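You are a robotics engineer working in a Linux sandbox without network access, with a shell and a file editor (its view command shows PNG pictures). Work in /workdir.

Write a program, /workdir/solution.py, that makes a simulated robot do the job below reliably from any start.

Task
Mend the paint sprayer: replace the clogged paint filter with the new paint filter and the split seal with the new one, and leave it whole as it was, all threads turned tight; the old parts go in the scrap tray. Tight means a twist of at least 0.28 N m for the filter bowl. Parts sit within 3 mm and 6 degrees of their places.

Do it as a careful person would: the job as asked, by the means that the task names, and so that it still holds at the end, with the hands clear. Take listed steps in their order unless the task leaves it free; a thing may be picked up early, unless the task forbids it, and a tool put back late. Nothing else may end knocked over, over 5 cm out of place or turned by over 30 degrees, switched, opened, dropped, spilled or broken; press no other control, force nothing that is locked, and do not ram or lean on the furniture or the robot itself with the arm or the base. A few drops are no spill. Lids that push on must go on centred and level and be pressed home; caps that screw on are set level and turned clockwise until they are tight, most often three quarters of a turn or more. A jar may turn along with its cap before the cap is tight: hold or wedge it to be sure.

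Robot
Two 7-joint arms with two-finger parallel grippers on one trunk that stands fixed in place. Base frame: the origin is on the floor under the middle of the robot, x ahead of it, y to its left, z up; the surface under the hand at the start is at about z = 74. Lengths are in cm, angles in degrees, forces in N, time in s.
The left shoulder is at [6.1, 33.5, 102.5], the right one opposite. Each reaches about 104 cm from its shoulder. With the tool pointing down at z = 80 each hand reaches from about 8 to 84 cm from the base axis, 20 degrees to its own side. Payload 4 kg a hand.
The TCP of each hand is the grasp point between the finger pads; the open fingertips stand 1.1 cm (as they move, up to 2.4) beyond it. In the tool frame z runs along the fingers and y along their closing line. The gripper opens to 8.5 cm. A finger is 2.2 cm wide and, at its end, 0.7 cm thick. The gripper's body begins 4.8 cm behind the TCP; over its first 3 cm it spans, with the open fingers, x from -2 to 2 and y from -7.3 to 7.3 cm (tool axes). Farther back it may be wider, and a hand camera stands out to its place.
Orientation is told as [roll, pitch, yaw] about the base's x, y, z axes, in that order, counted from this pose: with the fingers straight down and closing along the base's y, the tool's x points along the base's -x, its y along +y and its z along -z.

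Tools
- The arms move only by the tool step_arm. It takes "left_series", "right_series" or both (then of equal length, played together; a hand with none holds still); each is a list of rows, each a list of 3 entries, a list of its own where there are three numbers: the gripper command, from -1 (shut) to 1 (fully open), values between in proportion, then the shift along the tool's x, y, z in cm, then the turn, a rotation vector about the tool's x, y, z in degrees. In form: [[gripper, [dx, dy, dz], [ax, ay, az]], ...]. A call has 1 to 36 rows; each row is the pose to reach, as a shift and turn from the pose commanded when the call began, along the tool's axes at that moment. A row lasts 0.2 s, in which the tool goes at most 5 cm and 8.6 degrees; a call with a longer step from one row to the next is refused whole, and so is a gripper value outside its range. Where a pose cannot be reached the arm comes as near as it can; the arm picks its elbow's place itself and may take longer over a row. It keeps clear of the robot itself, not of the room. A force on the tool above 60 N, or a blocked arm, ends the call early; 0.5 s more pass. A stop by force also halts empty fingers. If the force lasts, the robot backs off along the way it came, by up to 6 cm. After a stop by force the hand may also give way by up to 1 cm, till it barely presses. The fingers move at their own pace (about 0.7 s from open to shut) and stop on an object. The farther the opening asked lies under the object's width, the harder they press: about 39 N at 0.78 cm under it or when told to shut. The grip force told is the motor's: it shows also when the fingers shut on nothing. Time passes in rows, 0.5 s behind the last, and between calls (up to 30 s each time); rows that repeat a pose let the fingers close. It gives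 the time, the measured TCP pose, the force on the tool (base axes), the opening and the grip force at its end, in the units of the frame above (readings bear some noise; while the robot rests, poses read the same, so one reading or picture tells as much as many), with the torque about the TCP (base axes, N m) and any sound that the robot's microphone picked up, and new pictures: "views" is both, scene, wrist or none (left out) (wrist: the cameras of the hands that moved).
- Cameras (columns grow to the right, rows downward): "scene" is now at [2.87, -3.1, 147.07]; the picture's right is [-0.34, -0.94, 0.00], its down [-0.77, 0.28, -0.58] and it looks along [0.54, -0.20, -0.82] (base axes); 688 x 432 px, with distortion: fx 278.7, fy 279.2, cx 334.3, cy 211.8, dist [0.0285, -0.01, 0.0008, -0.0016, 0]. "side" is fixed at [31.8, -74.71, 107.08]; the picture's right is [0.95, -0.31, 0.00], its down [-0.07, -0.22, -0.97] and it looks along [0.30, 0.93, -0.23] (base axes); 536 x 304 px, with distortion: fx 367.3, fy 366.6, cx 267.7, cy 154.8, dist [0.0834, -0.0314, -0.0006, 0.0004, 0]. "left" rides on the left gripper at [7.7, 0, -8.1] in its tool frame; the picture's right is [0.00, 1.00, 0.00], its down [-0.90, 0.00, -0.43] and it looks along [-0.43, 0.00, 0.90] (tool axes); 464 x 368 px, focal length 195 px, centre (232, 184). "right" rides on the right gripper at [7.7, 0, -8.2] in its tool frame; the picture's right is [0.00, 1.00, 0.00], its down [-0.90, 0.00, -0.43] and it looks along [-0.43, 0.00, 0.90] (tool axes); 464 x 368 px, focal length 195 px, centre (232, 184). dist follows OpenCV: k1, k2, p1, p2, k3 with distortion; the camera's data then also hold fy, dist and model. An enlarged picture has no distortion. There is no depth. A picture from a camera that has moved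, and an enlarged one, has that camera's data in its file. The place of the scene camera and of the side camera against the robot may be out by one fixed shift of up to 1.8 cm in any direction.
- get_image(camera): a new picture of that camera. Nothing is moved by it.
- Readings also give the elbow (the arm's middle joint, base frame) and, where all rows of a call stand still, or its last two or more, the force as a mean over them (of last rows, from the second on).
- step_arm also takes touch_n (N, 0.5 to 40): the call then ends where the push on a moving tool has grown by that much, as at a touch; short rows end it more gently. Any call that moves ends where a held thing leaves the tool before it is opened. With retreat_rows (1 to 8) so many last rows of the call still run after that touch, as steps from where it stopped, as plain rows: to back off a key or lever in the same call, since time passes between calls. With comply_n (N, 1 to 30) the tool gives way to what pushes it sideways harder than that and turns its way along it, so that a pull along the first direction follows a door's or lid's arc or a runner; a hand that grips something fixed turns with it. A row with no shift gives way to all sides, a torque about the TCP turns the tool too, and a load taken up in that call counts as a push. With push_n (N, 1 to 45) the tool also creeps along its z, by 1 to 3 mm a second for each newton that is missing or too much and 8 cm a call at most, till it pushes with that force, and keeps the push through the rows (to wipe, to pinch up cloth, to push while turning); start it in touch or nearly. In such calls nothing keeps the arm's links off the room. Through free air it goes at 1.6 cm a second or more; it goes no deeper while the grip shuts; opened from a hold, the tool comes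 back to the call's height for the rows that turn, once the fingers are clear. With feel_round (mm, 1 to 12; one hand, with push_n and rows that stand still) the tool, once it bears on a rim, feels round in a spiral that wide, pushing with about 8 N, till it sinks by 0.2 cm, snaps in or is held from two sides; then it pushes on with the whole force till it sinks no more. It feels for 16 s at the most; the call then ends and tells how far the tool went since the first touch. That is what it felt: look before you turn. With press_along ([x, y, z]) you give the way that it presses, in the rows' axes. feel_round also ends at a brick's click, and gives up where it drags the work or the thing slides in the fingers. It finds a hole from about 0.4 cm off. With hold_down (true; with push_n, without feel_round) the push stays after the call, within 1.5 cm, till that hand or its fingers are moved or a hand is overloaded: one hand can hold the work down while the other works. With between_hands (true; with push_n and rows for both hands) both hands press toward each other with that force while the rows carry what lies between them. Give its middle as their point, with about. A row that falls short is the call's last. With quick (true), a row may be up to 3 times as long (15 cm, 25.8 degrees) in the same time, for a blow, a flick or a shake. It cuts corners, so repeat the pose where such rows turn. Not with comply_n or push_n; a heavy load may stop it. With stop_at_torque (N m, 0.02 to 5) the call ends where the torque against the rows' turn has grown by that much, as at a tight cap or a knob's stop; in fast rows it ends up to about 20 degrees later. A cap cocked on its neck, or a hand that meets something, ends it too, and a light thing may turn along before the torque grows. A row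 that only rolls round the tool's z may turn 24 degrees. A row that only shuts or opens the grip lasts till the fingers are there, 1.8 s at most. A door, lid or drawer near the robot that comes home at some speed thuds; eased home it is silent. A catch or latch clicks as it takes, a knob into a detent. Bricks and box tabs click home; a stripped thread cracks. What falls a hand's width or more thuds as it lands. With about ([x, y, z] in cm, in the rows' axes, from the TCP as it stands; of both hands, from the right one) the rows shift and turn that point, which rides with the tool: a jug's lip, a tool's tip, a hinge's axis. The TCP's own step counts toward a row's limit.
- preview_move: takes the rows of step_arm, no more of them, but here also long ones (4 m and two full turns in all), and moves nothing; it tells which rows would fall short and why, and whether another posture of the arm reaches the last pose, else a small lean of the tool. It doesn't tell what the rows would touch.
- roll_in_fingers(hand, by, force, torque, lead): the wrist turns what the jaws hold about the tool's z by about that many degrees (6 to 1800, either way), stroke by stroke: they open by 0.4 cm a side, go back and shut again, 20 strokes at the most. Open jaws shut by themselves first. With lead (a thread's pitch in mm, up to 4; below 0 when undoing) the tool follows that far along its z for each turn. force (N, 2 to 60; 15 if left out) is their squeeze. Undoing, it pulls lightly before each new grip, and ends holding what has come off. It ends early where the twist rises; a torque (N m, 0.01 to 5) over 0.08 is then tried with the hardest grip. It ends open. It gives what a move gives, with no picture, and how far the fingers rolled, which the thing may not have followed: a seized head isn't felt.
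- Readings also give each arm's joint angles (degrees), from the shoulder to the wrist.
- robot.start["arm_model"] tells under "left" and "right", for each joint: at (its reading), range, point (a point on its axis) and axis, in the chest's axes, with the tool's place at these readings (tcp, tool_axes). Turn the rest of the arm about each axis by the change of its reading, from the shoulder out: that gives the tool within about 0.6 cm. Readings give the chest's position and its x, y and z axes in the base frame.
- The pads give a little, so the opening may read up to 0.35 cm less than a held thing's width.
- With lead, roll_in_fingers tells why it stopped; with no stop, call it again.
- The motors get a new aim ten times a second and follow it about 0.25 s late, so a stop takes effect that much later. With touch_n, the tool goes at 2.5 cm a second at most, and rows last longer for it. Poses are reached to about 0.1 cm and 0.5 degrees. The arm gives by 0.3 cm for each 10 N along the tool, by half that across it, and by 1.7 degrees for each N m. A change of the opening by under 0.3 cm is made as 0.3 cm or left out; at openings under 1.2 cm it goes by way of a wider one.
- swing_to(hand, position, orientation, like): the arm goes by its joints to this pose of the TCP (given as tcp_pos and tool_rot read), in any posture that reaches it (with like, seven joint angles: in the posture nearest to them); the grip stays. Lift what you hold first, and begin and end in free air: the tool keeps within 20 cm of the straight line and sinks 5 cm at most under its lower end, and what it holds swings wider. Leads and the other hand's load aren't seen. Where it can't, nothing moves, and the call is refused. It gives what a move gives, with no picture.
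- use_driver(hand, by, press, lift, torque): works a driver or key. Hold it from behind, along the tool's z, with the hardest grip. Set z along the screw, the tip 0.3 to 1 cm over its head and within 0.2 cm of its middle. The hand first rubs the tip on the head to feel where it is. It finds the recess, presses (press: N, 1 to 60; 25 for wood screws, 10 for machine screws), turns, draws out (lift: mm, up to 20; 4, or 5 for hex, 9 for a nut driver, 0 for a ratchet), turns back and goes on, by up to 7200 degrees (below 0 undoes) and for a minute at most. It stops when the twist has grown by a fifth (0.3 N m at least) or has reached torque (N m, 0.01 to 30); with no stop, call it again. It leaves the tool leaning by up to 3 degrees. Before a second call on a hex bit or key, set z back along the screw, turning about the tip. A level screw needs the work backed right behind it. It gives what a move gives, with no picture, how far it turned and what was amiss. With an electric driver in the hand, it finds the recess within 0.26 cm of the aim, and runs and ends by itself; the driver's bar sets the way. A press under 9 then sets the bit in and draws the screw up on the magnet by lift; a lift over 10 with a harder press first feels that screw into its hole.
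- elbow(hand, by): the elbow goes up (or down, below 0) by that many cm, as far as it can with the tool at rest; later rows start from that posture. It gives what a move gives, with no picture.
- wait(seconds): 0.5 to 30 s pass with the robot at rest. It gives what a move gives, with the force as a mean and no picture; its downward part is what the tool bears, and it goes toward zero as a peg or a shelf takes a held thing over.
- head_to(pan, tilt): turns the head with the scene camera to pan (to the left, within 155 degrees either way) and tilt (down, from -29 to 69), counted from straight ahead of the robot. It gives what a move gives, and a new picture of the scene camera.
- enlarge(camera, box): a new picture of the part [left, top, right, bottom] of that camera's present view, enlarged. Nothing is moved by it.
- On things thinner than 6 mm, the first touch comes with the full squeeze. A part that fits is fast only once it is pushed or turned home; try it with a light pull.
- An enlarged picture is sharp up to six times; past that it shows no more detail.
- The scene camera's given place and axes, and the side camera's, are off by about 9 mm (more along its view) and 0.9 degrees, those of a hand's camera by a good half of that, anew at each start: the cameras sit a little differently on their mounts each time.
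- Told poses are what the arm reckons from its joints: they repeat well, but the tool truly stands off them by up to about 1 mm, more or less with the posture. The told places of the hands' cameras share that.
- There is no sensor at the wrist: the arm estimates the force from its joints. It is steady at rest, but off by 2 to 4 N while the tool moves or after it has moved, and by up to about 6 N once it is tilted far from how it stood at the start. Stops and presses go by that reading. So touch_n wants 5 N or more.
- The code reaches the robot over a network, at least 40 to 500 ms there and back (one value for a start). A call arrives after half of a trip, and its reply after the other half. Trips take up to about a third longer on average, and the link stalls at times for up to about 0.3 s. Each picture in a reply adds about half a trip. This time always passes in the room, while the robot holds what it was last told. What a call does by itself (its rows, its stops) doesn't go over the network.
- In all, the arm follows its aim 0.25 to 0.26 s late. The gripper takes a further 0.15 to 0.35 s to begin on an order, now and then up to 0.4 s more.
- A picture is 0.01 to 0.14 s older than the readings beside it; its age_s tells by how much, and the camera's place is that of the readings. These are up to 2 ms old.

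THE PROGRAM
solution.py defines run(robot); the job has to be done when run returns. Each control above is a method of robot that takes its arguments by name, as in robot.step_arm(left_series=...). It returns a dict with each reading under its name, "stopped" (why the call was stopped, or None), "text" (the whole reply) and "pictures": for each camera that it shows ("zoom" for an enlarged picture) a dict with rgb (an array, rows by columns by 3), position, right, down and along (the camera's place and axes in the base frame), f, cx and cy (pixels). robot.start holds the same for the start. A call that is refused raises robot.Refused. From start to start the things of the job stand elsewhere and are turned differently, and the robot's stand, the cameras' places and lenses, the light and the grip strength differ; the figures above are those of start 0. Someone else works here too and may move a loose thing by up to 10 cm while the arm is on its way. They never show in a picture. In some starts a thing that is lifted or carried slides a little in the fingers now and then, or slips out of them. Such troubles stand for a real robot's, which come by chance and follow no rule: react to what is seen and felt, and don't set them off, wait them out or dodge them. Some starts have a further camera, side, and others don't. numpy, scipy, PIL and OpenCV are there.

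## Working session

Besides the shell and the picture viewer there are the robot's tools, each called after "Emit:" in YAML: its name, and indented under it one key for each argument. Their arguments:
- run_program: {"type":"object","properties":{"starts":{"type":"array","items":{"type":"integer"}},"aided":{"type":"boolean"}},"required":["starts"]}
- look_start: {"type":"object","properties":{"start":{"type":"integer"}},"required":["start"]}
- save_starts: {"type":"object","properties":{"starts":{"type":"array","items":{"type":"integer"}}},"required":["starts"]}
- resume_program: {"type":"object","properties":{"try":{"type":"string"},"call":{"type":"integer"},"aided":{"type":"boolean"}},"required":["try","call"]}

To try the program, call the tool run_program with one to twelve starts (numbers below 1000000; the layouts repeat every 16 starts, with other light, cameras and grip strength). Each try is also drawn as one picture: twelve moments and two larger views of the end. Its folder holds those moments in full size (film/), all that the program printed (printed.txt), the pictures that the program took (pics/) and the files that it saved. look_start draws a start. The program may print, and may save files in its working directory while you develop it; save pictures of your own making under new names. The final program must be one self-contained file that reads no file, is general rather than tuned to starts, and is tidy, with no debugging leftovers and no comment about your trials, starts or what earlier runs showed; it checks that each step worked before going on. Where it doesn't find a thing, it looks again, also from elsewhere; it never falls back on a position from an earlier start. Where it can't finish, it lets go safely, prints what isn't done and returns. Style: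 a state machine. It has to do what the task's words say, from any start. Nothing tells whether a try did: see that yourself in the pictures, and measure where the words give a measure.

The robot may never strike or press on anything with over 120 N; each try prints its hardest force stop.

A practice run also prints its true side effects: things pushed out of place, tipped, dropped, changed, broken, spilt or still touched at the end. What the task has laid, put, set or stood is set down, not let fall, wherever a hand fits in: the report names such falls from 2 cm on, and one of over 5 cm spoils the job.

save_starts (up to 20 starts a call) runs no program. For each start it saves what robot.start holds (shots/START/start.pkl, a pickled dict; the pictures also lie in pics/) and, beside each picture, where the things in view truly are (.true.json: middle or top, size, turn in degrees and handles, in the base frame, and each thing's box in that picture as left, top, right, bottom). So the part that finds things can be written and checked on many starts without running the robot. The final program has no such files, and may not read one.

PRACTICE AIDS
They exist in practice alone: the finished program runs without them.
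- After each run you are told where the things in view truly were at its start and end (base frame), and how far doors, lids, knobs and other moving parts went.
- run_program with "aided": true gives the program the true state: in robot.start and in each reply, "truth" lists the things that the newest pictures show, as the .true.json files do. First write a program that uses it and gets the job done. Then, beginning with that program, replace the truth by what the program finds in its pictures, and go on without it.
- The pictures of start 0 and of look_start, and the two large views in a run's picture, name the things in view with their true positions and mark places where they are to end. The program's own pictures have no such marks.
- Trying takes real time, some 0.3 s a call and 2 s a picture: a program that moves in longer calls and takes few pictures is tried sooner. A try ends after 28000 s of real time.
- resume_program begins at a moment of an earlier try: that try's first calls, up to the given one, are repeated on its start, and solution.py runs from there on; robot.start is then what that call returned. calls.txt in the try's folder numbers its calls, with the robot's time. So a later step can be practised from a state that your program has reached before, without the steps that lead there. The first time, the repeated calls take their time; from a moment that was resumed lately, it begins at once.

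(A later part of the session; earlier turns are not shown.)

```bash
cd /workdir && cat src/00_header.py src/10_geometry.py src/20_vision.py
```

```text
"""Mends the paint sprayer: a new filter and a new seal go under the filter bowl.

The job is a state machine (class Job). Things are found by their colour and measured by
fitting their outlines to the pictures of the hand cameras, whose mounts are calibrated first.
Grips and routes are chosen against a model of the bench. Lengths are in cm, angles in degrees.
"""
import collections
import copy
import functools
import itertools

import cv2
import numpy as np
from scipy.optimize import least_squares
from scipy.spatial.transform import Rotation

UP = np.array([0.0, 0.0, 1.0])
FINGERS_DOWN = np.diag([-1.0, 1.0, -1.0])
BENCH_Z = 74.0
TALLEST = 17.5                  # over the bench, nothing of the job stands higher in its place
UNKNOWN_HEIGHT = 28.0           # beside the job's things, others may stand this high
FARTHEST = 100.0                # from the robot's axis, nothing of the job stands farther
REST_PLACE, REST_HEADING = np.array([43.0, 46.0, 111.0]), 85.0       # of the left hand; the right one mirrors it
REST_JOINTS = [-19.0, 10.0, 0.0, 83.0, 0.0, 87.0, 114.0]
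MOUNT_SPREAD = np.array([0.5, 0.5, 0.8, 0.6, 0.6, 0.6])

# The sprayer, from the foot of its neck: x toward the motor's end, y toward the gearbox.
SPRAYER_BOXES = {
    "plate": ((-4.0, -3.7, 0.0), (4.0, 18.7, 0.8)),
    "motor plate": ((4.0, 7.4, 0.0), (19.2, 18.7, 0.8)),
    "manifold": ((-2.6, -2.6, 0.8), (2.6, 2.6, 4.6)),
    "outlet": ((-6.0, -0.9, 1.7), (-2.6, 0.9, 3.5)),
    "pipe": ((-1.3, 2.6, 0.8), (1.3, 10.5, 4.0)),
    "pump": ((-2.4, 10.5, 0.8), (2.4, 15.5, 7.0)),
    "gearbox": ((-3.0, 8.5, 6.7), (6.2, 18.0, 12.3)),
    "pedestal": ((3.0, 8.6, 0.8), (6.3, 17.5, 7.0)),
    "motor foot": ((6.2, 9.7, 0.8), (16.6, 16.4, 4.5)),
}
MOTOR = ((11.9, 13.05, 7.7), (1, 0, 0), 4.75, 11.4)                   # middle, axis, radius, length
GEARBOX_ROUNDING, GEARBOX_TOP = 1.3, 12.3
NECK_STEPS = ((2.1, 4.6, 6.2), (1.8, 6.2, 6.8), (1.45, 6.8, 7.7))     # radius, foot, top
NECK_TOP_RIMS = ((1.44, 7.66), (1.31, 7.68), (1.23, 7.54))            # radius, height
NECK_SIDE_RIMS = ((2.03, 6.17), (1.79, 6.76), (1.45, 6.8))
NECK_SEAT = 6.8                 # the seal and the filter stand at this height
NECK_TOP = 7.7
BOWL_HOME = 5.2                 # the height of the tight bowl's lower edge
THREAD_LENGTH = 0.8
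THREAD_PITCH_MM = 2
THREAD_DEGREES = 1440
TIGHT_TORQUE, LEAST_TORQUE = 0.5, 0.38          # N m; the second is for a weak grip

# The block on whose peg the new seal waits, from the peg's foot: x toward its empty socket.
BLOCK_BOX = ((-3.0, -3.0, 0.0), (10.0, 3.0, 1.2))
PEG_RADIUS, PEG_SHOULDER = 1.75, 2.4
SOCKET_AT, SOCKET_RADIUS, SOCKET_TOP = 6.75, 1.7, 2.5

TRAY_HALF, TRAY_WALL, TRAY_HEIGHT, TRAY_FLOOR = 6.5, 0.5, 3.0, 0.4
TRAY_BOX = ((-TRAY_HALF, -TRAY_HALF, 0.0), (TRAY_HALF, TRAY_HALF, TRAY_HEIGHT))

FILTER_RADIUS, FILTER_LENGTH, FILTER_CAP, FILTER_BEVEL = 1.18, 7.2, 1.1, 0.1
MESH_RADIUS, FILTER_BORE = 1.1, 0.67
SEAL_RADIUS, SEAL_THICKNESS, SEAL_OUTLINE = 2.06, 0.48, 0.4
BOWL_LENGTH, CAP_RADIUS, CAP_LENGTH, TUBE_RADIUS, COLLAR_RADIUS = 10.8, 2.49, 1.8, 2.25, 2.7
BOWL_LYING = 2.6                # the height of its middle when it lies
BOWL_STEPS = ((2.5, 0.15, 1.8), (2.25, 1.8, 8.7), (2.7, 8.7, 10.8))   # radius, from and to depth under the top
CAP_RIMS = ((2.2, 0.0), (2.5, 0.3), (2.5, 1.8))                       # radius, depth under the top
COLLAR_RIMS = ((2.25, 8.6), (2.7, 8.77), (2.7, 10.8))
MOUTH_RIMS = ((2.7, 0.0), (2.15, 0.0))                                # of the bowl when it is upside down

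FULL_OPENING = 8.5
PAD_HALF_WIDTH = 1.1
FINGER_ROOM, TIGHT_ROOM = 1.6, 0.8              # the fingers open this much wider than a part
SQUEEZE = 0.9                   # and are told to shut this much narrower
HOVER = 4.5                     # from this far above its place a part is looked at
BOWL_RISE = 9.5                 # lifted by this much, the bowl is clear of the filter
SEAL_RELEASE = 1.05             # over the bench, a seal's middle is brought this low before the fingers feel on
FIT_NUDGES = ((0, 0), (0, 0), (1, 0), (-1, 0), (0, 1), (0, -1))

# The ways to grip each part: (cost, slant, distance from the fingertips, and perhaps depth under its top).
SEAL_GRIPS = [(0, 0, 0.6), (0.6, 12, 0.55), (1, -12, 0.55), (2, 22, 0.5), (2.5, -22, 0.5), (30, 0, 0.1)]
GRIPS = {
    "bowl": [(0, 0, 1.4)],
    "old seal": SEAL_GRIPS,
    "new seal": SEAL_GRIPS,
    "new filter": [(0, 0, 1.2), (0.3, 12, 1.2), (0.8, -15, 1.2), (2, -30, 1.2), (4, -45, 1.0), (5, -45, 0.35),
                   (8, 45, 0.35)],
    "old filter": [(0, 45, 0.35), (0.5, -45, 0.35), (0, 0, 1.2), (0.5, 20, 1.2), (0.5, -20, 1.2), (1, 0, 0.9),
                   (0, 90, 0.8), (0, -90, 0.8), (1, 70, 0.5), (1, -70, 0.5), (3, 90, 0.25), (3, -90, 0.25)],
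}
TIPPING_GRIPS = [(0, 45, 1.2), (0.5, -45, 1.2)]     # for standing up a bowl that lies
SPARE_GRIPS = {                                     # for bringing a part out of an awkward place
    "bowl": [(extra + (slant < 0) / 2, slant, bite, depth) for extra, bite in ((0, 1.2), (3, 0.5))
             for depth, least, most in ((1.3, 0, 120), (5.2, 45, 135), (9.7, 60, 180))
             for slant in range(-most, most + 1, 15) if abs(slant) >= least],
    "filter": [(extra, slant, bite, depth) for extra, bite in ((0, 0.8), (3, 0.25))
               for slant in range(-90, 91, 15) for depth in (1.3, FILTER_LENGTH / 2)],
    "seal": [(abs(slant) / 10, slant, 0.1) for slant in (0, 12, -12)] + SEAL_GRIPS,
}
OLD_PARTS = ("old filter", "old seal")
STEP_TRIES = 5                  # a state is entered this often at most, but for these:
MORE_TRIES = {"decide": 150, "recover": 20, "look_over": 20, "find_part": 70, "bring_out": 12}

HUES = {                        # from, to (degrees), least saturation, least brightness
    "red": (335, 370, 0.33, 35),
    "green": (105, 180, 0.13, 25),
    "blue": (203, 245, 0.40, 30),
}
LEAST_STEP = {"orange": 0.015, "red": 0.015, "green": 0.008, "blue": 0.015, "pale": 0.05, "dark": 0.05, "colour": 0.04}
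LEAST_CONTRAST = {"orange": 0.035, "pale": 0.15, "dark": 0.15}
PART_LAYERS = {"new seal": "orange", "old seal": "dark", "new filter": "blue", "old filter": "pale", "bowl": "colour"}


class Setback(Exception):
    """A step did not work out; it may be tried again."""


class Awkward(Setback):
    """No hand can take a part to its goal from where it is."""


# ---------------------------------------------------------------- geometry

def unit(v):
    v = np.asarray(v, float)
    return v / np.maximum(np.linalg.norm(v, axis=-1, keepdims=True), 1e-12)


def turn(vector_deg):
    return Rotation.from_rotvec(np.asarray(vector_deg, float), degrees=True).as_matrix()


def turn_of(matrix):
    return Rotation.from_matrix(matrix).as_rotvec(degrees=True)


def angle_between(a, b):
    return float(np.degrees(np.arccos(np.clip(np.dot(unit(a), unit(b)), -1, 1))))


def least_turn(a, b):
    """The smallest rotation that takes direction a to direction b."""
    return turn(unit(np.cross(a, b)) * angle_between(a, b))


def frame_about(axis):
    """A rotation whose z is the given axis."""
    axis = unit(axis)
    if axis[2] < -0.99:
        return least_turn(-UP, axis) @ FINGERS_DOWN
    return least_turn(UP, axis)


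def flat_distance(a, b):
    return float(np.hypot(a[0] - b[0], a[1] - b[1]))


def at_height(point, z):
    return np.array([point[0], point[1], z], float)


class Pose:
    """A place and an orientation."""

    def __init__(self, p, R):
        self.p, self.R = np.array(p, float), np.array(R, float)

    def to_world(self, points):
        return np.asarray(points, float) @ self.R.T + self.p

    def to_local(self, points):
        return (np.asarray(points, float) - self.p) @ self.R

    def shifted(self, by):
        return Pose(self.p + by, self.R)

    def toward(self, other, share):
        return Pose(self.p + share * (other.p - self.p),
                    self.R @ turn(share * turn_of(self.R.T @ other.R)))

    def carrying(self, other):
        """The pose that other, given in this frame, has outside it."""
        return Pose(self.to_world(other.p), self.R @ other.R)

    def inverse(self):
        return Pose(-self.p @ self.R, self.R.T)


def level_pose(place, heading):
    return Pose(place, turn(UP * heading))


def heading_of(direction):
    return float(np.degrees(np.arctan2(direction[1], direction[0])))


def wrapped(angle):
    return (angle + 180.0) % 360.0 - 180.0


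class Box:
    def __init__(self, name, pose, low, high):
        low, high = np.array(low, float), np.array(high, float)
        self.name, self.half = name, (high - low) / 2
        self.pose = Pose(pose.to_world((low + high) / 2), pose.R)

    def distance(self, points):
        over = np.abs(self.pose.to_local(points)) - self.half
        return np.linalg.norm(np.maximum(over, 0), axis=-1) + np.minimum(over.max(-1), 0)

    def top(self):
        return self.pose.p[2] + np.abs(self.pose.R[2]) @ self.half

    def surface(self, spacing):
        ticks = [np.linspace(-h, h, int(np.ceil(2 * h / spacing)) + 1) for h in self.half]
        grid = np.array(list(itertools.product(*ticks)))
        return self.pose.to_world(grid[np.isclose(np.abs(grid), self.half).any(1)])


class Cylinder:
    def __init__(self, name, centre, axis, radius, length):
        self.name, self.centre, self.axis = name, np.array(centre, float), unit(axis)
        self.radius, self.length = radius, length

    def distance(self, points):
        offset = points - self.centre
        along = offset @ self.axis
        wide = np.sqrt(np.maximum(np.sum(offset * offset, -1) - along ** 2, 0)) - self.radius
        long = np.abs(along) - self.length / 2
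        return np.hypot(np.maximum(wide, 0), np.maximum(long, 0)) + np.minimum(np.maximum(wide, long), 0)

    def top(self):
        rise = min(abs(self.axis[2]), 1.0)
        return self.centre[2] + rise * self.length / 2 + np.sqrt(1 - rise ** 2) * self.radius

    def end(self, sign):
        return self.centre + sign * self.axis * self.length / 2

    def placed(self, centre, axis=UP):
        return Cylinder(self.name, centre, axis, self.radius, self.length)

    def carried(self, pose):
        """The cylinder, given in the pose's frame, as it stands outside it."""
        return self.placed(pose.to_world(self.centre), pose.R @ self.axis)

    def surface(self, spacing):
        levels = np.linspace(-0.5, 0.5, int(np.ceil(self.length / spacing)) + 1) * self.length
        count = max(8, int(2 * np.pi * self.radius / spacing))
        return np.concatenate([rim(self.centre + h * self.axis, self.axis, self.radius, count)[0] for h in levels])


def rim(centre, axis, radius, count=72):
    """Points of a circle, and their outward directions."""
    angles = np.linspace(0, 2 * np.pi, count, endpoint=False)
    out = np.column_stack([np.cos(angles), np.sin(angles), np.zeros(count)]) @ frame_about(axis).T
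    return centre + radius * out, out


def in_sight(eye, points, solids, spare=0.35):
    """Which points the eye sees past the solids; the last bit of each ray is spared."""
    rays = points - eye
    lengths = np.linalg.norm(rays, axis=-1, keepdims=True)
    gone = np.full_like(lengths, 2.6)
    clear = np.ones(lengths.shape, bool)
    for _ in range(70 if solids else 0):
        live = (clear & (gone < lengths - spare))[..., 0]
        if not live.any():
            break
        here = eye + rays[live] / lengths[live] * gone[live]
        room = np.min([solid.distance(here) for solid in solids], axis=0)[:, None]
        clear[live] = room > 0
        gone[live] += np.maximum(room, 0.2)
    return clear[..., 0]


# ---------------------------------------------------------------- pictures

class View:
    """A picture and its camera; mount is the camera's measured offset from its told pose."""

    def __init__(self, picture, mount=None):
        self.rgb = picture["rgb"]
        self.blockers = []
        self.told = Pose(picture["position"], Rotation.from_matrix(
            np.column_stack([picture["right"], picture["down"], picture["along"]])).as_matrix())
        self.focal = np.array([picture["f"], picture.get("fy", picture["f"])], float)
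        self.centre = np.array([picture["cx"], picture["cy"]], float) - 0.5
        self.dist = picture.get("dist")
        self.layers = {}
        self.remount(np.zeros(6) if mount is None else mount)

    def remount(self, mount):
        self.pose = Pose(self.told.to_world(mount[:3]), self.told.R @ turn(mount[3:]))

    def project(self, points):
        local = self.pose.to_local(points)
        xy = local[..., :2] / np.maximum(local[..., 2:], 0.5)
        if self.dist is not None:
            k1, k2, p1, p2, k3 = self.dist
            x, y = xy[..., 0], xy[..., 1]
            r2 = np.minimum(x * x + y * y, 3.0)
            gain = 1 + r2 * (k1 + r2 * (k2 + r2 * k3))
            xy = np.stack([x * gain + 2 * p1 * x * y + p2 * (r2 + 2 * x * x),
                           y * gain + 2 * p2 * x * y + p1 * (r2 + 2 * y * y)], -1)
        return xy * self.focal + self.centre

    def ray(self, pixels):
        xy = (np.asarray(pixels, float) - self.centre) / self.focal
        if self.dist is not None:
            xy = cv2.undistortPoints(xy.reshape(-1, 1, 2), np.eye(3),
                                     np.asarray(self.dist, float)).reshape(xy.shape)
        return unit(np.concatenate([xy, np.ones_like(xy[..., :1])], -1)) @ self.pose.R.T

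    def on_level(self, pixels, z):
        ray = self.ray(pixels)
        return self.pose.p + ray * (z - self.pose.p[2]) / np.minimum(ray[..., 2:], -0.02)

    def inside(self, pixels, border=1.0):
        height, width = self.rgb.shape[:2]
        return ((pixels >= border) & (pixels <= np.array([width, height]) - 1 - border)).all(-1)

    def scale_at(self, point):
        """Pixels to a centimetre."""
        return self.focal[0] / max(self.pose.to_local(point)[2], 1.0)

    def sees(self, points):
        return self.inside(self.project(points)) & in_sight(self.pose.p, points, self.blockers)

    def patches(self, hue, cooling=0.0):
        """The patches of a hue; cooling takes that much of a warm cast out of the picture first."""
        low, high, saturation, brightness = HUES[hue]
        rgb = cv2.GaussianBlur(self.rgb * np.float32([1 - cooling, 1, 1 + cooling]), (0, 0), 1.0)
        h, s, v = cv2.split(cv2.cvtColor(rgb, cv2.COLOR_RGB2HSV))
        return blobs(((h - low) % 360 <= high - low) & (s >= saturation) & (v >= brightness))

    def slopes(self, blur):
        """How the blurred colour changes to the right and downward."""
        if blur not in self.layers:
            smooth = cv2.GaussianBlur(self.layer("colour"), (0, 0), blur)
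            self.layers[blur] = [cv2.Sobel(smooth, cv2.CV_32F, dx, 1 - dx) * (blur + 1) / 8 for dx in (1, 0)]
        return self.layers[blur]

    def layer(self, name):
        """How much each pixel has of a hue or a shade, or its logarithmic colour."""
        if name not in self.layers:
            rgb = cv2.GaussianBlur(self.rgb.astype(np.float32), (0, 0), 0.8)
            r, g, b = cv2.split(rgb)
            total = r + g + b + 30
            self.layers[name] = {
                "orange": lambda: (r - b) / total,
                "red": lambda: (r - np.maximum(g, b)) / total,
                "green": lambda: (g - r) / total,
                "blue": lambda: (b - r) / total,
                "pale": lambda: np.log(rgb.min(2) + 20),
                "dark": lambda: -np.log(rgb.max(2) + 20),
                "colour": lambda: np.log(rgb + 20),
            }[name]()
        return self.layers[name]


def sample(image, pixels):
    pixels = np.asarray(pixels, np.float32)
    flat = pixels.reshape(len(pixels), -1, 2)
    values = cv2.remap(image, flat[..., 0], flat[..., 1], cv2.INTER_LINEAR, borderMode=cv2.BORDER_REPLICATE)
    return values.reshape(pixels.shape[:-1] + image.shape[2:])


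def circle_edge(centre, axis, radius, count=72):
    """An edge is (points, tangents, directions out of the thing, which points show)."""
    points, out = rim(centre, axis, radius, count)
    return points, np.cross(axis, out), out, np.ones(count, bool)


def cylinder_edge(eye, centre, axis, radius, length, count=72, side_count=6):
    """The outline of a cylinder as the eye sees it."""
    parts = []
    for end in (1, -1):
        points, tangents, out, _ = circle_edge(centre + end * axis * length / 2, axis, radius, count)
        sight = unit(eye - points)
        face, wall = end * sight @ axis, np.sum(sight * out, 1)
        parts.append((points, tangents, out + end * axis, (face * wall < 0) & (np.abs(wall) > 0.03)))
    return join_edges(parts + [side_edges(eye, centre, axis, radius, length, side_count)])


def side_edges(eye, centre, axis, radius, length, count):
    """The two straight lines of that outline."""
    across = (eye - centre) - axis * np.dot(eye - centre, axis)
    near = min(radius / max(np.linalg.norm(across), 1e-6), 1.0)
    steps, parts = np.linspace(-0.4, 0.4, count)[:, None] * length * axis, []
    for side in (1, -1):
        out = near * unit(across) + side * np.sqrt(1 - near ** 2) * np.cross(axis, unit(across))
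        parts.append((centre + radius * out + steps, np.tile(axis, (count, 1)),
                      np.tile(out, (count, 1)), np.full(count, near < 0.8)))
    return join_edges(parts)


def box_edge(eye, box, rounding=0.1):
    """The outline of a box with rounded edges as the eye sees it."""
    eye, core, parts = box.pose.to_local(eye), box.half - rounding, []
    for k, pair in itertools.product(range(3), itertools.product((1, -1), repeat=2)):
        along, signs = np.eye(3)[k], np.insert(pair, k, 0)
        across = eye * (1 - along) - core * signs
        near = min(rounding / np.linalg.norm(across), 1.0)
        aside = np.cross(along, unit(across))
        out = near * unit(across) + np.sqrt(1 - near ** 2) * aside * np.sign(aside @ signs)
        count = int(3 * core[k])
        points = core * signs + rounding * out + np.linspace(-0.8, 0.8, count)[:, None] * core[k] * along
        parts.append((box.pose.to_world(points), np.tile(box.pose.R[:, k], (count, 1)),
                      np.tile(box.pose.R @ out, (count, 1)), np.full(count, (out * signs).min() > -0.02)))
    return join_edges(parts)


def join_edges(parts):
    return tuple(np.concatenate(column) for column in zip(*parts))


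def edge_in_view(view, edge):
    """Pixels of an edge, their outward normals, and which of them can be seen."""
    points, tangents, out, shown = edge
    pixels = view.project(points)
    along = unit(view.project(points + 0.01 * tangents) - pixels)
    normals = np.column_stack([along[:, 1], -along[:, 0]])
    flip = np.sum(normals * (view.project(points + 0.01 * out) - pixels), 1) < 0
    normals[flip] *= -1
    return pixels, normals, shown & view.inside(pixels, 3)


def nearest_steps(view, layer, pixels, normals, reach):
    """Along each normal, the offset to the best step in the layer, and that step's height.

    In a layer of one hue or shade only steps that fall outward count."""
    reach = int(np.ceil(reach)) + 2
    offsets = np.arange(-reach - 1, reach + 2)
    along = np.column_stack([-normals[:, 1], normals[:, 0]])
    line = pixels[:, None] + offsets[None, :, None] * normals[:, None]
    profile = sum(sample(view.layer(layer), line + k * along[:, None]) for k in (-2, -1, 0, 1, 2)) / 5
    slope = profile[:, :-2] - profile[:, 2:]
    slope = np.linalg.norm(slope, axis=2) / np.sqrt(3) if slope.ndim == 3 else np.maximum(slope, 0)
    offsets = offsets[1:-1]
    peak = (slope[:, 1:-1] >= slope[:, :-2]) & (slope[:, 1:-1] > slope[:, 2:])
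    merit = np.sqrt(slope[:, 1:-1]) * peak * np.exp(-0.7 * (offsets[1:-1] / reach) ** 2)
    rows, best = np.arange(len(pixels)), merit.argmax(1) + 1
    before, top, after = slope[rows, best - 1], slope[rows, best], slope[rows, best + 1]
    fine = 0.5 * (before - after) / np.minimum(before - 2 * top + after, -1e-9)
    return offsets[best] + np.clip(fine, -1, 1), top * (merit.max(1) > 0)


def trace_edge(view, layer, edge, reach_cm):
    """The picture's steps near an edge: (indices, pixels, normals, number of points in sight)."""
    pixels, normals, shown = edge_in_view(view, edge)
    index = np.flatnonzero(shown)
    index = index[view.sees(edge[0][index])]
    if len(index) == 0:
        return index, pixels[index], normals[index], 0
    reach = max(reach_cm * view.scale_at(edge[0].mean(0)), 1.5)
    offset, height = nearest_steps(view, layer, pixels[index], normals[index], reach)
    keep = height > max(LEAST_STEP[layer], 0.2 * np.percentile(height, 75))
    found = pixels[index] + offset[:, None] * normals[index]
    return index[keep], found[keep], normals[index][keep], len(index)


def fit_edges(views, layer, model, guess, spread, reaches=(0.4, 0.2, 0.1, 0.05)):
    """Moves the numbers of model(numbers, view) -> edge till it lies on the pictures' steps.

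    spread is how far each number may stray from its guess. Gives the numbers, and for each
    view the share of the edge that the picture bears out."""
    guess, spread = np.asarray(guess, float), np.asarray(spread, float)
    numbers = guess.copy()

    def misses(x, traces):
        edges = [model(x, view) for view in views]
        return [np.sum((view.project(edge[0][index]) - found) * normals, 1)
                for view, edge, (index, found, normals, _) in zip(views, edges, traces)]

    for reach in reaches:
        traces = [trace_edge(view, layer, model(numbers, view), reach) for view in views]
        slack = [max(0.7, 0.25 * reach * view.scale_at(model(numbers, view)[0].mean(0))) for view in views]
        for _ in range(4):
            miss = misses(numbers, traces)
            weight = np.concatenate([1 / (1 + (m / s) ** 2) / s ** 2 for m, s in zip(miss, slack)]) / 4
            miss = np.concatenate(miss)
            slopes = np.column_stack([(np.concatenate(misses(numbers + step, traces)) - miss) / 1e-4
                                      for step in 1e-4 * np.eye(len(numbers))])
            numbers = numbers - np.linalg.solve(
                slopes.T @ (slopes * weight[:, None]) + np.diag(spread ** -2),
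                slopes.T @ (miss * weight) + (numbers - guess) / spread ** 2)
    shares = [np.sum(np.abs(m) < 2.2 * s) / max(trace[3], 20)
              for m, s, trace in zip(misses(numbers, traces), slack, traces)]
    return numbers, np.array(shares)


def match_edge(view, edge, shifts, blur_cm):
    """How well the picture's steps follow the edge when it is moved by each of the shifts."""
    points, tangents, out, shown = edge
    if not shown.any():
        return np.zeros(len(shifts))
    _, normals, _ = edge_in_view(view, (points + shifts.mean(0), tangents, out, shown))
    points, normals = points[shown], normals[shown]
    blur = max(blur_cm * view.scale_at(points[0] + shifts.mean(0)), 0.5)
    slopes = view.slopes(round(blur, 1))
    scores = []
    for chunk in np.array_split(shifts, len(shifts) // 2000 + 1):
        pixels = view.project(chunk[:, None] + points)
        gx, gy = (sample(slope, pixels) for slope in slopes)
        nx, ny = normals[:, :1], normals[:, 1:]
        across, along = np.linalg.norm(gx * nx + gy * ny, axis=2), np.linalg.norm(gx * ny - gy * nx, axis=2)
        step = np.maximum(across - along, 0) * view.inside(pixels)
        scores.append(np.mean(step / (step + 0.1), axis=1))
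    return np.concatenate(scores)


def level_grid(half, step):
    ticks = np.arange(-half, half + step / 2, step)
    return np.array([(x, y, 0.0) for x in ticks for y in ticks])


def blobs(mask, least=6):
    """The pixels of each patch of the mask, the largest first."""
    count, labels, stats, _ = cv2.connectedComponentsWithStats(mask.astype(np.uint8))
    order = sorted(range(1, count), key=lambda i: -stats[i, cv2.CC_STAT_AREA])[:25]
    return [np.argwhere(labels == i)[:, ::-1].astype(float) for i in order if stats[i, cv2.CC_STAT_AREA] >= least]


def footprint(view, pixels, z):
    """The rectangle that pixels cover on a level: middle, long side, short side, heading of the long side."""
    hull = cv2.convexHull(pixels.astype(np.float32))[:, 0]
    (x, y), (a, b), heading = cv2.minAreaRect(view.on_level(hull, z)[:, :2].astype(np.float32))
    return np.array([x, y, z]), max(a, b), min(a, b), heading + (90 if b > a else 0)
```

```bash
cd /workdir && cat src/30_arm.py
```

```text
# ---------------------------------------------------------------- the arms

def fingertip(opening):
    """How far the fingertips stand beyond the TCP."""
    swing = -0.094 + opening / 11.43
    return 5.715 * np.sqrt(1 - swing ** 2) - 3.24


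def width_of(load):
    """How wide a part, given in the tool's frame, is where the fingers hold it."""
    if load.name != "bowl":
        return 2 * load.radius
    depth = load.end(1) @ load.axis
    return 2 * (CAP_RADIUS if depth < 3.2 else TUBE_RADIUS if depth < 7.6 else COLLAR_RADIUS)


def hand_boxes(pose, opening):
    """The hand and the wrist as boxes."""
    half, tip = opening / 2, fingertip(opening)
    spans = [((-2.0, -4.0, -8.0), (2.0, 4.0, -4.8)),
             ((-3.7, -3.7, -16.0), (3.7, 3.7, -7.8)),
             ((-4.4, -4.4, -35.0), (4.4, 4.4, -16.0)),
             ((-5.5, -2.0, -11.8), (-3.0, 2.0, -7.4)),
             ((3.5, -4.7, -16.5), (8.2, 4.7, -13.2)),
             ((3.5, -1.0, -12.5), (7.0, 1.0, -9.0)),
             ((6.2, -2.2, -10.8), (9.8, 2.2, -7.4))]
    fingers = [(PAD_HALF_WIDTH, half, half + 0.7, tip - 3.75, tip),
               (0.8, half + 0.7, half + 1.3, tip - 3.75, tip - 1.0),
               (1.6, half + 0.3, half + 2.3, tip - 5.0, tip - 3.4),
               (2.0, half * 0.5, half + 3.1, -4.8, tip - 4.6),
               (1.6, 3.0, 6.0 + 0.15 * opening, -9.5 + 0.3 * (FULL_OPENING - opening), -4.2)]
    for x, inner, outer, back, front in fingers:
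        spans += [((-x, inner, back), (x, outer, front)), ((-x, -outer, back), (x, -inner, front))]
    return [Box("hand", pose, low, high) for low, high in spans]


@functools.lru_cache(maxsize=None)
def hand_points(tenths):
    """Points over the hand in its own frame, at an opening given in mm."""
    boxes = hand_boxes(Pose(np.zeros(3), np.eye(3)), tenths / 10)
    return np.concatenate([box.surface(1.1 if box.half.max() < 2.1 else 2.2 if box.half.max() < 5 else 4.4)
                           for box in boxes])


def split_attitude(R):
    """A tool orientation as its lean from straight down (a level rotation vector) and its heading."""
    lean = least_turn(-UP, R[:, 2])
    return turn_of(lean), heading_of(-(lean.T @ R)[:, 0])


def attitude(lean, heading):
    return turn(lean) @ turn(UP * heading) @ FINGERS_DOWN


def straight(start, goal, step=3.5, degrees=7.5):
    """The poses of a straight move."""
    count = max(np.linalg.norm(goal.p - start.p) / step, np.linalg.norm(turn_of(start.R.T @ goal.R)) / degrees)
    count = max(int(np.ceil(count)), 1)
    return [start.toward(goal, i / count) for i in range(1, count + 1)]


class Arm:
    """One arm with its hand and camera."""

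    def __init__(self, robot, side):
        self.robot, self.side = robot, side
        self.outward = 1.0 if side == "left" else -1.0
        start = robot.start
        model = start["arm_model"][side]
        chest = Pose(start["chest position"], np.array(start["chest axes"]).T)
        joints = chest.to_world(model["point"])
        self.shoulder = joints[1]
        self.upper, self.fore = np.linalg.norm(joints[3] - joints[1]), np.linalg.norm(joints[5] - joints[3])
        self.wrist_length = np.linalg.norm(chest.to_world(model["tcp"]) - joints[5])
        self.grip = 1.0
        still = {side + "_series": [[self.grip, [0, 0, 0], [0, 0, 0]]]}
        self.lens = dict(self.read(robot.step_arm(**still, views="wrist"))["pictures"][side])
        self.camera = self.pose.inverse().carrying(View(self.lens).told)
        self.mount = np.zeros(6)
        self.load = None
        self.rest = Pose(REST_PLACE * [1, self.outward, 1], attitude(np.zeros(3), REST_HEADING * self.outward))

    def read(self, reply):
        self.pose = Pose(reply[self.side + "_tcp_pos"],
                         Rotation.from_euler("xyz", reply[self.side + "_tool_rot"], degrees=True).as_matrix()
                         @ FINGERS_DOWN)
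        self.opening = reply[self.side + "_opening"]
        self.force = np.array(reply[self.side + "_contact_force"])
        self.torque = np.array(reply[self.side + "_wrist_torque"])
        self.joints = reply[self.side + "_joint angles"]
        self.roll = self.outward * self.joints[6]
        return reply

    # -- what the arm can reach

    def posture(self, pose):
        """Spare length of the arm, bend of the wrist, roll of the hand and twist of the forearm at a pose."""
        tool_z = pose.R[:, 2]
        span = pose.p - self.wrist_length * tool_z - self.shoulder
        length, longest = np.linalg.norm(span), self.upper + self.fore
        along = span / length
        usable = min(length, longest - 0.01)
        foot = (self.upper ** 2 - self.fore ** 2 + usable ** 2) / (2 * usable)
        side = unit(np.cross(UP, along))
        bulge = unit(np.cross(along, side) + 0.18 * self.outward * side)
        forearm = unit(usable * along - foot * along - np.sqrt(max(self.upper ** 2 - foot ** 2, 0)) * bulge)
        hinge = np.cross(forearm, tool_z)
        return (longest - length, angle_between(forearm, tool_z), wrapped(270 - heading_of(hinge @ pose.R)),
                angle_between(hinge, np.cross(bulge, along)))

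    def strain(self, pose):
        """Nought for an easy pose, infinite for one that is out of reach."""
        spare, bend, roll, twist = self.posture(pose)
        if spare < 1.2 or not 22 < bend < 111 or abs(roll) > 156 or twist > 115:
            return np.inf
        return (0.2 * max(4.0 - spare, 0) ** 2 + 0.015 * max(9.0 - spare, 0) ** 2
                + 0.005 * max(bend - 98, 38 - bend, 0) ** 2 + 0.001 * max(abs(roll) - 120, 0) ** 2
                + 0.003 * max(twist - 80, 0) ** 2)

    def drawn_in(self, pose, spare=2.0):
        """The pose, moved level toward the shoulder as far as its reach needs."""
        span = pose.p - self.wrist_length * pose.R[:, 2] - self.shoulder
        widest = np.sqrt(max((self.upper + self.fore - spare) ** 2 - span[2] ** 2, 1.0))
        level = at_height(span, 0)
        return pose.shifted(-unit(level) * max(np.linalg.norm(level) - widest, 0))

    def eye(self, pose):
        return pose.carrying(self.camera).to_world(self.mount[:3])

    # -- moving

    def follow(self, poses, hold=1, **options):
        """Plays the poses; gives the reason for an early stop, or None."""
        poses = list(poses)
        while poses:
            start, rows = self.pose, []
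            for pose in poses[:36 - hold]:
                turned = turn_of(start.R.T @ pose.R)
                if rows and np.linalg.norm(turned) > 160:
                    break
                rows.append([self.grip, start.to_local(pose.p).tolist(), turned.tolist()])
            poses = poses[len(rows):]
            reply = self.read(self.robot.step_arm(**{self.side + "_series": rows + rows[-1:] * hold},
                                                  views="none", **options))
            if reply["stopped"]:
                return reply["stopped"]
            if "out of reach" in reply["text"] and np.linalg.norm(start.to_world(rows[-1][1]) - self.pose.p) > 0.6:
                return "the way is out of reach"
        return None

    def go(self, poses, **options):
        stop = self.follow(poses, **options)
        if stop:
            raise Setback(f"the {self.side} hand was stopped: {stop}")

    def shift(self, by, step=2.5, **options):
        self.go(straight(self.pose, self.pose.shifted(by), step), **options)

    def settle(self, goal, within=0.02):
        """Trims the pose in free air till it reads as the goal."""
        for _ in range(4):
            if (np.linalg.norm(goal.p - self.pose.p) < within
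                    and np.linalg.norm(turn_of(self.pose.R.T @ goal.R)) < 10 * within):
                return
            self.go(straight(self.pose, goal, 1.5))

    def feel(self, by, newtons=6.0, step=0.15):
        """Moves gently till a touch; tells whether there was one."""
        return self.follow(straight(self.pose, self.pose.shifted(by), step), touch_n=newtons) is not None

    def feel_round(self, millimetres):
        """Presses lightly down and feels in a spiral for the way in."""
        self.follow([self.pose], hold=2, push_n=8, feel_round=millimetres, press_along=(-UP @ self.pose.R).tolist())

    def roll_part(self, degrees, **options):
        """Turns the threaded part between the fingers; gives how far they rolled, and why they stopped."""
        reply = self.read(self.robot.roll_in_fingers(hand=self.side, by=degrees, force=30,
                                                     lead=THREAD_PITCH_MM * int(np.sign(degrees)), **options))
        self.grip = min(self.opening / FULL_OPENING * 2 - 1, 1.0)
        return abs(reply["fingers rolled"]), reply["stopped"] or ""

    def set_opening(self, width):
        self.grip = float(np.clip(width / FULL_OPENING * 2 - 1, -1, 1))
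        self.follow([self.pose], hold=2)

    def holding(self):
        """Whether there is a load between the fingers."""
        return self.load is not None and -0.6 < self.opening - width_of(self.load) < 0.4

    def check_hold(self):
        if self.load is not None and not self.holding():
            raise Setback(f"the {self.load.name} is not in the fingers")

    def unwind(self):
        """At rest, takes up the usual posture if the joints stand far from it."""
        if np.abs(np.subtract(self.joints, REST_JOINTS)).max() > 70:
            log('UNWIND',self.side,self.joints)
            self.swing_to_rest()

    def swing_to_rest(self):
        angles = Rotation.from_matrix(self.rest.R @ FINGERS_DOWN).as_euler("xyz", degrees=True)
        self.read(self.robot.swing_to(hand=self.side, position=self.rest.p.tolist(), orientation=angles.tolist(),
                                      like=REST_JOINTS))

    # -- looking

    def look(self, points=None, past_load=True):
        """A picture from the hand's camera, enlarged on the points if there are any."""
        if points is None:
            picture = self.robot.get_image(camera=self.side)["pictures"][self.side]
        else:
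            whole = View(self.lens)
            whole.told = self.pose.carrying(self.camera)
            whole.remount(self.mount)
            picture = enlarged(self.robot, self.side, whole, points)
        view = View(picture, self.mount)
        view.tool = view.told.carrying(self.camera.inverse())
        view.blockers = hand_boxes(view.tool, self.opening)
        if past_load and self.load is not None:
            view.blockers.append(self.load.carried(view.tool))
        return view


def enlarged(robot, camera, whole, points):
    height, width = whole.rgb.shape[:2]
    pixels, size = whole.project(points), np.array([width, height])
    half = np.clip((pixels.max(0) - pixels.min(0)) / 2, size / 12, size / 2)
    middle = np.clip((pixels.max(0) + pixels.min(0)) / 2, half, size - half)
    box = [int(v) for v in np.concatenate([middle - half, middle + half])]
    return robot.enlarge(camera=camera, box=box)["pictures"]["zoom"]


def ball(centre, radius):
    return centre + radius * np.vstack([np.eye(3), -np.eye(3)])
```

```bash
cd /workdir && cat src/40_bench.py
```

```text
# ---------------------------------------------------------------- the bench

def filter_at(name, centre, axis=UP):
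    return Cylinder(name, centre, axis, FILTER_RADIUS, FILTER_LENGTH)


def seal_at(name, centre, axis=UP):
    return Cylinder(name, centre, axis, SEAL_RADIUS, SEAL_THICKNESS)


def bowl_at(centre, axis=UP):
    return Cylinder("bowl", centre, axis, CAP_RADIUS, BOWL_LENGTH)


def post(name, foot, radius, low, high):
    return Cylinder(name, foot + UP * (low + high) / 2, UP, radius, high - low)


class Bench:
    """What is known of the things on the bench."""

    def __init__(self):
        self.sprayer = self.block = self.tray = self.front = None
        self.parts = {}
        self.missing = {}           # for each part whose place is in doubt, where to look first
        self.snags = []             # poses in which a hand has met something unforeseen
        self.clear_ground()

    def neck(self, height):
        return self.sprayer.p + UP * height

    def gearbox_top(self):
        return at_height(self.sprayer.to_world(np.mean(SPRAYER_BOXES["gearbox"], axis=0)), BENCH_Z + GEARBOX_TOP)

    def home(self, name, foot=None):
        """A part as it sits in the whole sprayer, whose neck has its foot there."""
        foot = self.sprayer.p if foot is None else foot
        if name == "bowl":
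            return bowl_at(foot + UP * (BOWL_HOME + BOWL_LENGTH / 2))
        if "filter" in name:
            return filter_at(name, foot + UP * (NECK_SEAT + FILTER_LENGTH / 2))
        return seal_at(name, foot + UP * (NECK_SEAT + SEAL_THICKNESS / 2))

    def on_neck(self, part):
        return flat_distance(part.centre, self.sprayer.p) < 1.5 and part.axis[2] > 0.8

    def at_home(self, part):
        home = self.home(part.name).centre
        return (flat_distance(part.centre, home) < 0.5 and abs(part.centre[2] - home[2]) < 0.45
                and angle_between(part.axis, UP) < 7)

    def askew(self, part):
        """Whether a part leans on something, so that it neither stands nor lies."""
        return 0.01 < abs(part.axis[2]) < 0.999 and not self.on_neck(part)

    def in_tray(self, point):
        return self.tray is not None and np.abs(self.tray.to_local(point)[:2]).max() < TRAY_HALF - TRAY_WALL

    def movable(self):
        """The names of the tall parts that can be taken out of a hand's way."""
        return [name for name, part in self.parts.items()
                if "seal" not in name and (name == "old filter" or not self.on_neck(part))]

    def without(self, name):
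        """The bench as it would be with a part taken away."""
        bench = copy.copy(self)
        bench.parts = {other: part for other, part in self.parts.items() if other != name}
        return bench

    def level_under(self, point):
        """The height of the level that lies under a point."""
        tops = [box.top() for box in self.solids() if isinstance(box, Box) and box.top() < point[2] + 0.3
                and box.distance(at_height(point, box.top() - 0.05)) < 0]
        return max(tops + [BENCH_Z + TRAY_FLOOR * self.in_tray(point)])

    def record(self, part, eye=None):
        """Notes a part's place, set square on what bears it if it stands or lies very nearly so.

        A part that was seen from an eye is kept on its line of sight."""
        upright = part.axis[2] > 0.5
        axis = UP if upright else unit(at_height(part.axis, 0))
        over = part.centre[2] - self.level_under(part.centre) - (part.length / 2 if upright else part.radius)
        if angle_between(axis, part.axis) < 7 and -2.0 < over < 0.7 and not self.on_neck(part):
            sight = UP if eye is None else eye - part.centre
            part = part.placed(part.centre - over * sight / sight[2], axis)
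        self.parts[part.name] = part
        self.missing.pop(part.name, None)

    def doubt(self, name, *places):
        """Has a part looked for again, first where it was last known and at these places."""
        last = [self.parts.pop(name).centre] if name in self.parts else []
        self.missing[name] = last + list(places) + self.missing.get(name, [])

    def solids(self, without=()):
        solids = [Box("bench", level_pose(UP * BENCH_Z, 0), (-200, -200, -20), (200, 200, 0))]
        if self.sprayer is not None:
            solids += [Box(name, self.sprayer, low, high) for name, (low, high) in SPRAYER_BOXES.items()]
            solids += [post("neck", self.sprayer.p, *step) for step in NECK_STEPS]
            solids.append(Cylinder("motor", *MOTOR).carried(self.sprayer))
        if self.block is not None:
            solids += [Box("block", self.block, *BLOCK_BOX),
                       post("peg", self.block.p, PEG_RADIUS, 0, PEG_SHOULDER + SEAL_THICKNESS),
                       post("socket", self.block.to_world([SOCKET_AT, 0, 0]), SOCKET_RADIUS, 0, SOCKET_TOP)]
        if self.tray is not None:
            solids += [Box("tray", Pose(self.tray.p, self.tray.R @ turn(UP * side)),
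                           (TRAY_HALF - TRAY_WALL, -TRAY_HALF, 0), (TRAY_HALF, TRAY_HALF, TRAY_HEIGHT))
                       for side in (0, 90, 180, 270)]
        return [solid for solid in solids + list(self.parts.values()) if solid.name not in without]

    def cruising_height(self):
        """A height that clears everything on the bench."""
        unseen = TALLEST if self.sprayer is None or self.missing else 0.0
        if "bowl" in self.missing:
            unseen = GEARBOX_TOP + BOWL_LENGTH
        return max(max(solid.top() for solid in self.solids()) + 2.5, BENCH_Z + unseen + 1.5)

    def claim(self, points):
        """Widens the ground that the job's things are known to cover."""
        self.ground = np.concatenate([self.ground, np.atleast_2d(points)[:, :2]])

    def outside(self, points, before=0.0):
        """How far points lie beyond that ground, with a strip before it added."""
        corners = np.concatenate([self.ground, self.ground - [before, 0.0]]).astype(np.float32)
        corners = cv2.convexHull(corners, clockwise=False)[:, 0].astype(float)
        sides = unit(np.roll(corners, -1, 0) - corners)
        normals = np.column_stack([sides[:, 1], -sides[:, 0]])
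        return (points[..., :2] @ normals.T - np.sum(corners * normals, 1)).max(-1)

    def clear_ground(self):
        self.ground = np.zeros((0, 2))


# ---------------------------------------------------------------- planning

def body_of(opening, load=None):
    """Points over the hand and what it holds, in the tool's frame."""
    points = hand_points(int(round(opening * 10)))
    return points if load is None else np.concatenate([points, load.surface(1.0)])


def raised(pose, body, height):
    return pose.shifted(UP * max(height - pose.to_world(body)[:, 2].min(), 0))


def subdivided(corners):
    return [pose for start, goal in zip(corners, corners[1:]) for pose in straight(start, goal)]


def load_for(part, slant, bite, depth=1.3):
    """The part in the tool's frame when it is gripped at a depth under its top, bite from the fingertips.

    With a slant above nought the hand leans so that its camera is on the upper side."""
    axis = np.array([np.sin(np.radians(slant)), 0, -np.cos(np.radians(slant))])
    centre = UP * (fingertip(2 * part.radius) - bite) - axis * (part.length / 2 - depth) * (depth < part.length)
    return Cylinder(part.name, centre, axis, part.radius, part.length)


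def way_out(pose):
    """The direction, as near to upward as can be, in which open fingers slide off a part."""
    return unit(UP - pose.R[:, 1] * pose.R[2, 1])


def aligned(pose, load, target):
    """The nearest pose that has the load where the target is."""
    R = least_turn(pose.R @ load.axis, target.axis) @ pose.R
    return Pose(target.centre - R @ load.centre, R)


def holding_poses(load, target, step):
    """Each (cost, pose) round the target's axis that has the load there, with the fingers pointing downward.

    Round a part that lies, the fingers had best be level with each other."""
    closing = unit([0, 1, 0] - load.axis * load.axis[1])
    in_tool = np.column_stack([np.cross(closing, load.axis), closing, load.axis])
    frame = turn(UP * heading_of(target.axis)) @ turn([0, angle_between(UP, target.axis), 0])
    turns = [frame @ turn(UP * spin) @ in_tool.T for spin in range(0, 360, step)]
    return [(12 * abs(R[2, 1]), Pose(target.centre - R @ load.centre, R)) for R in turns if R[2, 2] < -0.5]


class Planner:
    """Weighs poses and routes against the bench; for a cramped place, more finely and with less room to spare."""

    def __init__(self, bench, cramped=False):
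        self.bench = bench
        self.finger_room, self.spin_step = (TIGHT_ROOM, 5) if cramped else (FINGER_ROOM, 15)

    def risk(self, poses, body, without=()):
        """Nought where the body stays well clear at all the poses, infinite where it touches."""
        points = np.concatenate([pose.to_world(body) for pose in poses])
        unknown = np.minimum(self.bench.outside(points, 14.0), BENCH_Z + UNKNOWN_HEIGHT - points[:, 2]).max()
        risk = 0.1 * max(unknown - 3.0, 0) ** 2
        solids = self.bench.solids(without)
        points = points[points[:, 2] < max(solid.top() for solid in solids) + 2]
        for solid in solids if len(points) else ():
            room = solid.distance(points).min()
            if room < 0.05:
                return np.inf
            risk += max(2.0 - room, 0) ** 2 / (room + 0.1)
        return risk

    def climb(self, arm, pose, body, height=None):
        """The poses from this one up till the body is above a height, or else the cruising height."""
        rise = raised(pose, body, height or self.bench.cruising_height()).p[2] - pose.p[2]
        return [pose] + [arm.drawn_in(pose.shifted(UP * h), min(2.0, arm.posture(pose)[0]))
                         for h in np.linspace(0, rise, int(np.ceil(rise / 2.8)) + 1)[1:]]

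    def sweep(self, arm, start, goal, body, height):
        """Poses from start to goal that keep the body above a height; the hand rolls the way that its wrist allows."""
        (lean0, heading0), (lean1, heading1) = split_attitude(start.R), split_attitude(goal.R)
        spare = min(2.0, arm.posture(start)[0], arm.posture(goal)[0])
        short, best = wrapped(heading1 - heading0), None
        for swing in (short, short - 360 * np.sign(short)):
            count = np.ceil(max(np.linalg.norm(goal.p - start.p) / 3.2,
                                np.hypot(swing, np.linalg.norm(lean1 - lean0)) / 6.5, 1))
            poses = [Pose(start.p + s * (goal.p - start.p), attitude(lean0 + s * (lean1 - lean0), heading0 + s * swing))
                     for s in np.linspace(0, 1, int(count) + 1)]
            poses[1:-1] = [arm.drawn_in(raised(pose, body, height), spare) for pose in poses[1:-1]]
            rolls = np.unwrap([arm.roll] + [arm.posture(pose)[2] for pose in poses], period=360)
            if best is None or abs(rolls[-1]) < best[0] - 20:
                best = abs(rolls[-1]), poses
        return best[1]

    def route(self, arm, goal):
        """Up, across and down; but straight to a near goal, and low with a load, if the way is free."""
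        body, cruising = body_of(arm.opening, arm.load), self.bench.cruising_height()
        heights = [BENCH_Z] if np.linalg.norm(goal.p - arm.pose.p) < 8 else []
        if arm.load is not None:
            heights += list(np.arange(BENCH_Z + HOVER - 0.5, cruising - 1.0, 2.0))
        for height in heights + [cruising]:
            up, down = self.climb(arm, arm.pose, body, height), self.climb(arm, goal, body, height)[::-1]
            across = self.sweep(arm, up[-1], down[0], body, height)
            checked = across + [pose.toward(then, 0.5) for pose, then in zip(across, across[1:])]
            if height == cruising or self.risk(checked, body) < self.risk([up[-1], down[0]], body) + 0.2 < np.inf:
                return subdivided(up[:-1] + across + down[1:])

    def effort(self, arm, pose):
        """A small cost for the way to a pose."""
        return 0.01 * np.linalg.norm(pose.p - arm.pose.p) + 0.002 * abs(arm.posture(pose)[2] - arm.roll)

    def best_pose(self, arm, load, targets, rise, limit=np.inf):
        """The (cost, pose, target) that is best for taking or leaving the load at one of the (cost, target)s.

        The hand comes and goes straight down and up by rise."""
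        width, best = width_of(load), (limit, None, None)
        hand = np.concatenate([body_of(width)[::2], body_of(width + self.finger_room)])
        laden = body_of(width, load)
        options = [(cost + roll + arm.strain(pose) + arm.strain(pose.shifted(UP * rise)) + self.effort(arm, pose),
                    pose, target)
                   for cost, target in targets for roll, pose in holding_poses(load, target, self.spin_step)]
        for cost, pose, target in sorted(options, key=lambda option: option[0]):
            if cost >= best[0]:
                break
            cost += self.risk([pose, pose.shifted(way_out(pose) * 2.0)], hand, [load.name])
            cost += 10 * sum(flat_distance(pose.p, snag.p) < 7 and angle_between(pose.R[:, 2], snag.R[:, 2]) < 20
                             for snag in self.bench.snags)
            if cost < best[0]:
                climb = self.climb(arm, pose.shifted(UP * rise), laden)
                cost += 0.5 * self.risk(climb, hand[::2], [load.name])
                best = min(best, (cost, pose, target), key=lambda option: option[0])
        return best

    def best_grip(self, arms, part, grips, targets, rises):
        """The (arm, load, pose, part) that is best for taking the part to one of the targets, or None.

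        rises are for the taking and the leaving. A filter that lies may be taken by either end."""
        ends = [part] + ([part.placed(part.centre, -part.axis)] if "filter" in part.name and part.axis[2] < 0.5 else [])
        least, best = np.inf, None
        for (cost, *grip), arm in itertools.product(sorted(grips), arms):
            load = load_for(part, *grip)
            taking, pose, end = self.best_pose(arm, load, [(cost, end) for end in ends], rises[0], least)
            if pose is not None:
                leaving, there, _ = self.best_pose(arm, load, targets, rises[1], least - taking)
                if there is not None:
                    least, best = taking + leaving, (arm, load, pose, end)
        return best

    def handy(self, arms, targets, grips):
        """The targets from which a hand can take the part up again in one of the grips, with that cost added."""
        rated = []
        for cost, target in targets:
            least = np.inf
            for (extra, *grip), arm in itertools.product(sorted(grips), arms):
                least = self.best_pose(arm, load_for(target, *grip), [(cost + extra, target)], HOVER, least)[0]
            rated += [(least, target)] if least < np.inf else []
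        return rated

    def viewpoints(self, arm, point, radius, eyes):
        """Each (cost, pose, eye's number) that puts the camera at one of the eyes with a free view round the point."""
        body, found = body_of(arm.opening, arm.load), []
        lowest = self.bench.cruising_height()
        leans = [np.zeros(3)] + [size * turn(UP * way)[0] for size in (14, 28) for way in range(0, 360, 60)]
        for lean, heading in itertools.product(leans, range(0, 360, 30)):
            R = attitude(lean, heading)
            hang = (body @ R[2]).min()
            for k, eye in enumerate(eyes):
                pose = Pose(eye - R @ arm.camera.to_world(arm.mount[:3]), R)
                x, y, z = (point - eye) @ R
                wide = np.degrees(radius / np.linalg.norm(point - eye))
                if (pose.p[2] + hang > lowest and -15 + wide < np.degrees(np.arctan2(-x, z)) < 30 - wide
                        and abs(np.degrees(np.arctan2(y, z))) < 42 - wide):
                    cost = arm.strain(pose)
                    if cost < np.inf:
                        found.append((cost + self.risk([pose], body[::3]), pose, k))
        return found

    def eyes_over(self, point, radius, slopes):
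        """Places for a camera, above a point and aside from it by these slopes."""
        height = max(self.bench.cruising_height() + 13.5 - point[2], 2.9 * radius)
        return [point + height * (UP + slope * turn(UP * way)[0])
                for slope in slopes for way in (range(0, 360, 60) if slope else (0,))]

    def calibration_poses(self, arm, point, count=6):
        """Views of a point that tell the most about the camera's mount, in the order of the wrist's roll."""
        options = self.viewpoints(arm, point, 3.0, self.eyes_over(point, 3.0, (0, 0.3, 0.6)))
        options = [(cost, pose) for cost, pose, _ in options if cost < 2.0]
        if len(options) < count:
            return []

        def swayed(seen):
            return np.hstack([-np.eye(3), np.radians(np.cross(np.eye(3), seen))])

        lessons = []
        for _, pose in options:
            camera = pose.carrying(arm.camera)
            x, y, z = seen = camera.to_local(point)
            lens = np.array([[1, 0, -x / z], [0, 1, -y / z], [0, 0, 0.25]]) / 0.04
            slopes = lens @ np.hstack([swayed(seen), camera.R.T])
            lessons.append(slopes.T @ slopes)
        wanted = np.vstack([swayed(arm.camera.to_local([0, 0, depth])) for depth in (0, 8, 20)])
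        known, chosen = np.diag(np.concatenate([MOUNT_SPREAD, [3.0, 3.0, 0.1]]) ** -2), []
        for _ in range(count):
            doubt = np.einsum("ij,njk,ik->n", wanted, np.linalg.inv(known + np.array(lessons))[:, :6, :6], wanted)
            best = int(np.argmin(np.log(doubt) + 0.03 * np.array([cost for cost, _ in options])))
            known = known + lessons.pop(best)
            chosen.append(options.pop(best)[1])
        return sorted(chosen, key=lambda pose: abs(arm.posture(pose)[2] - 180 * np.sign(arm.roll)))
```

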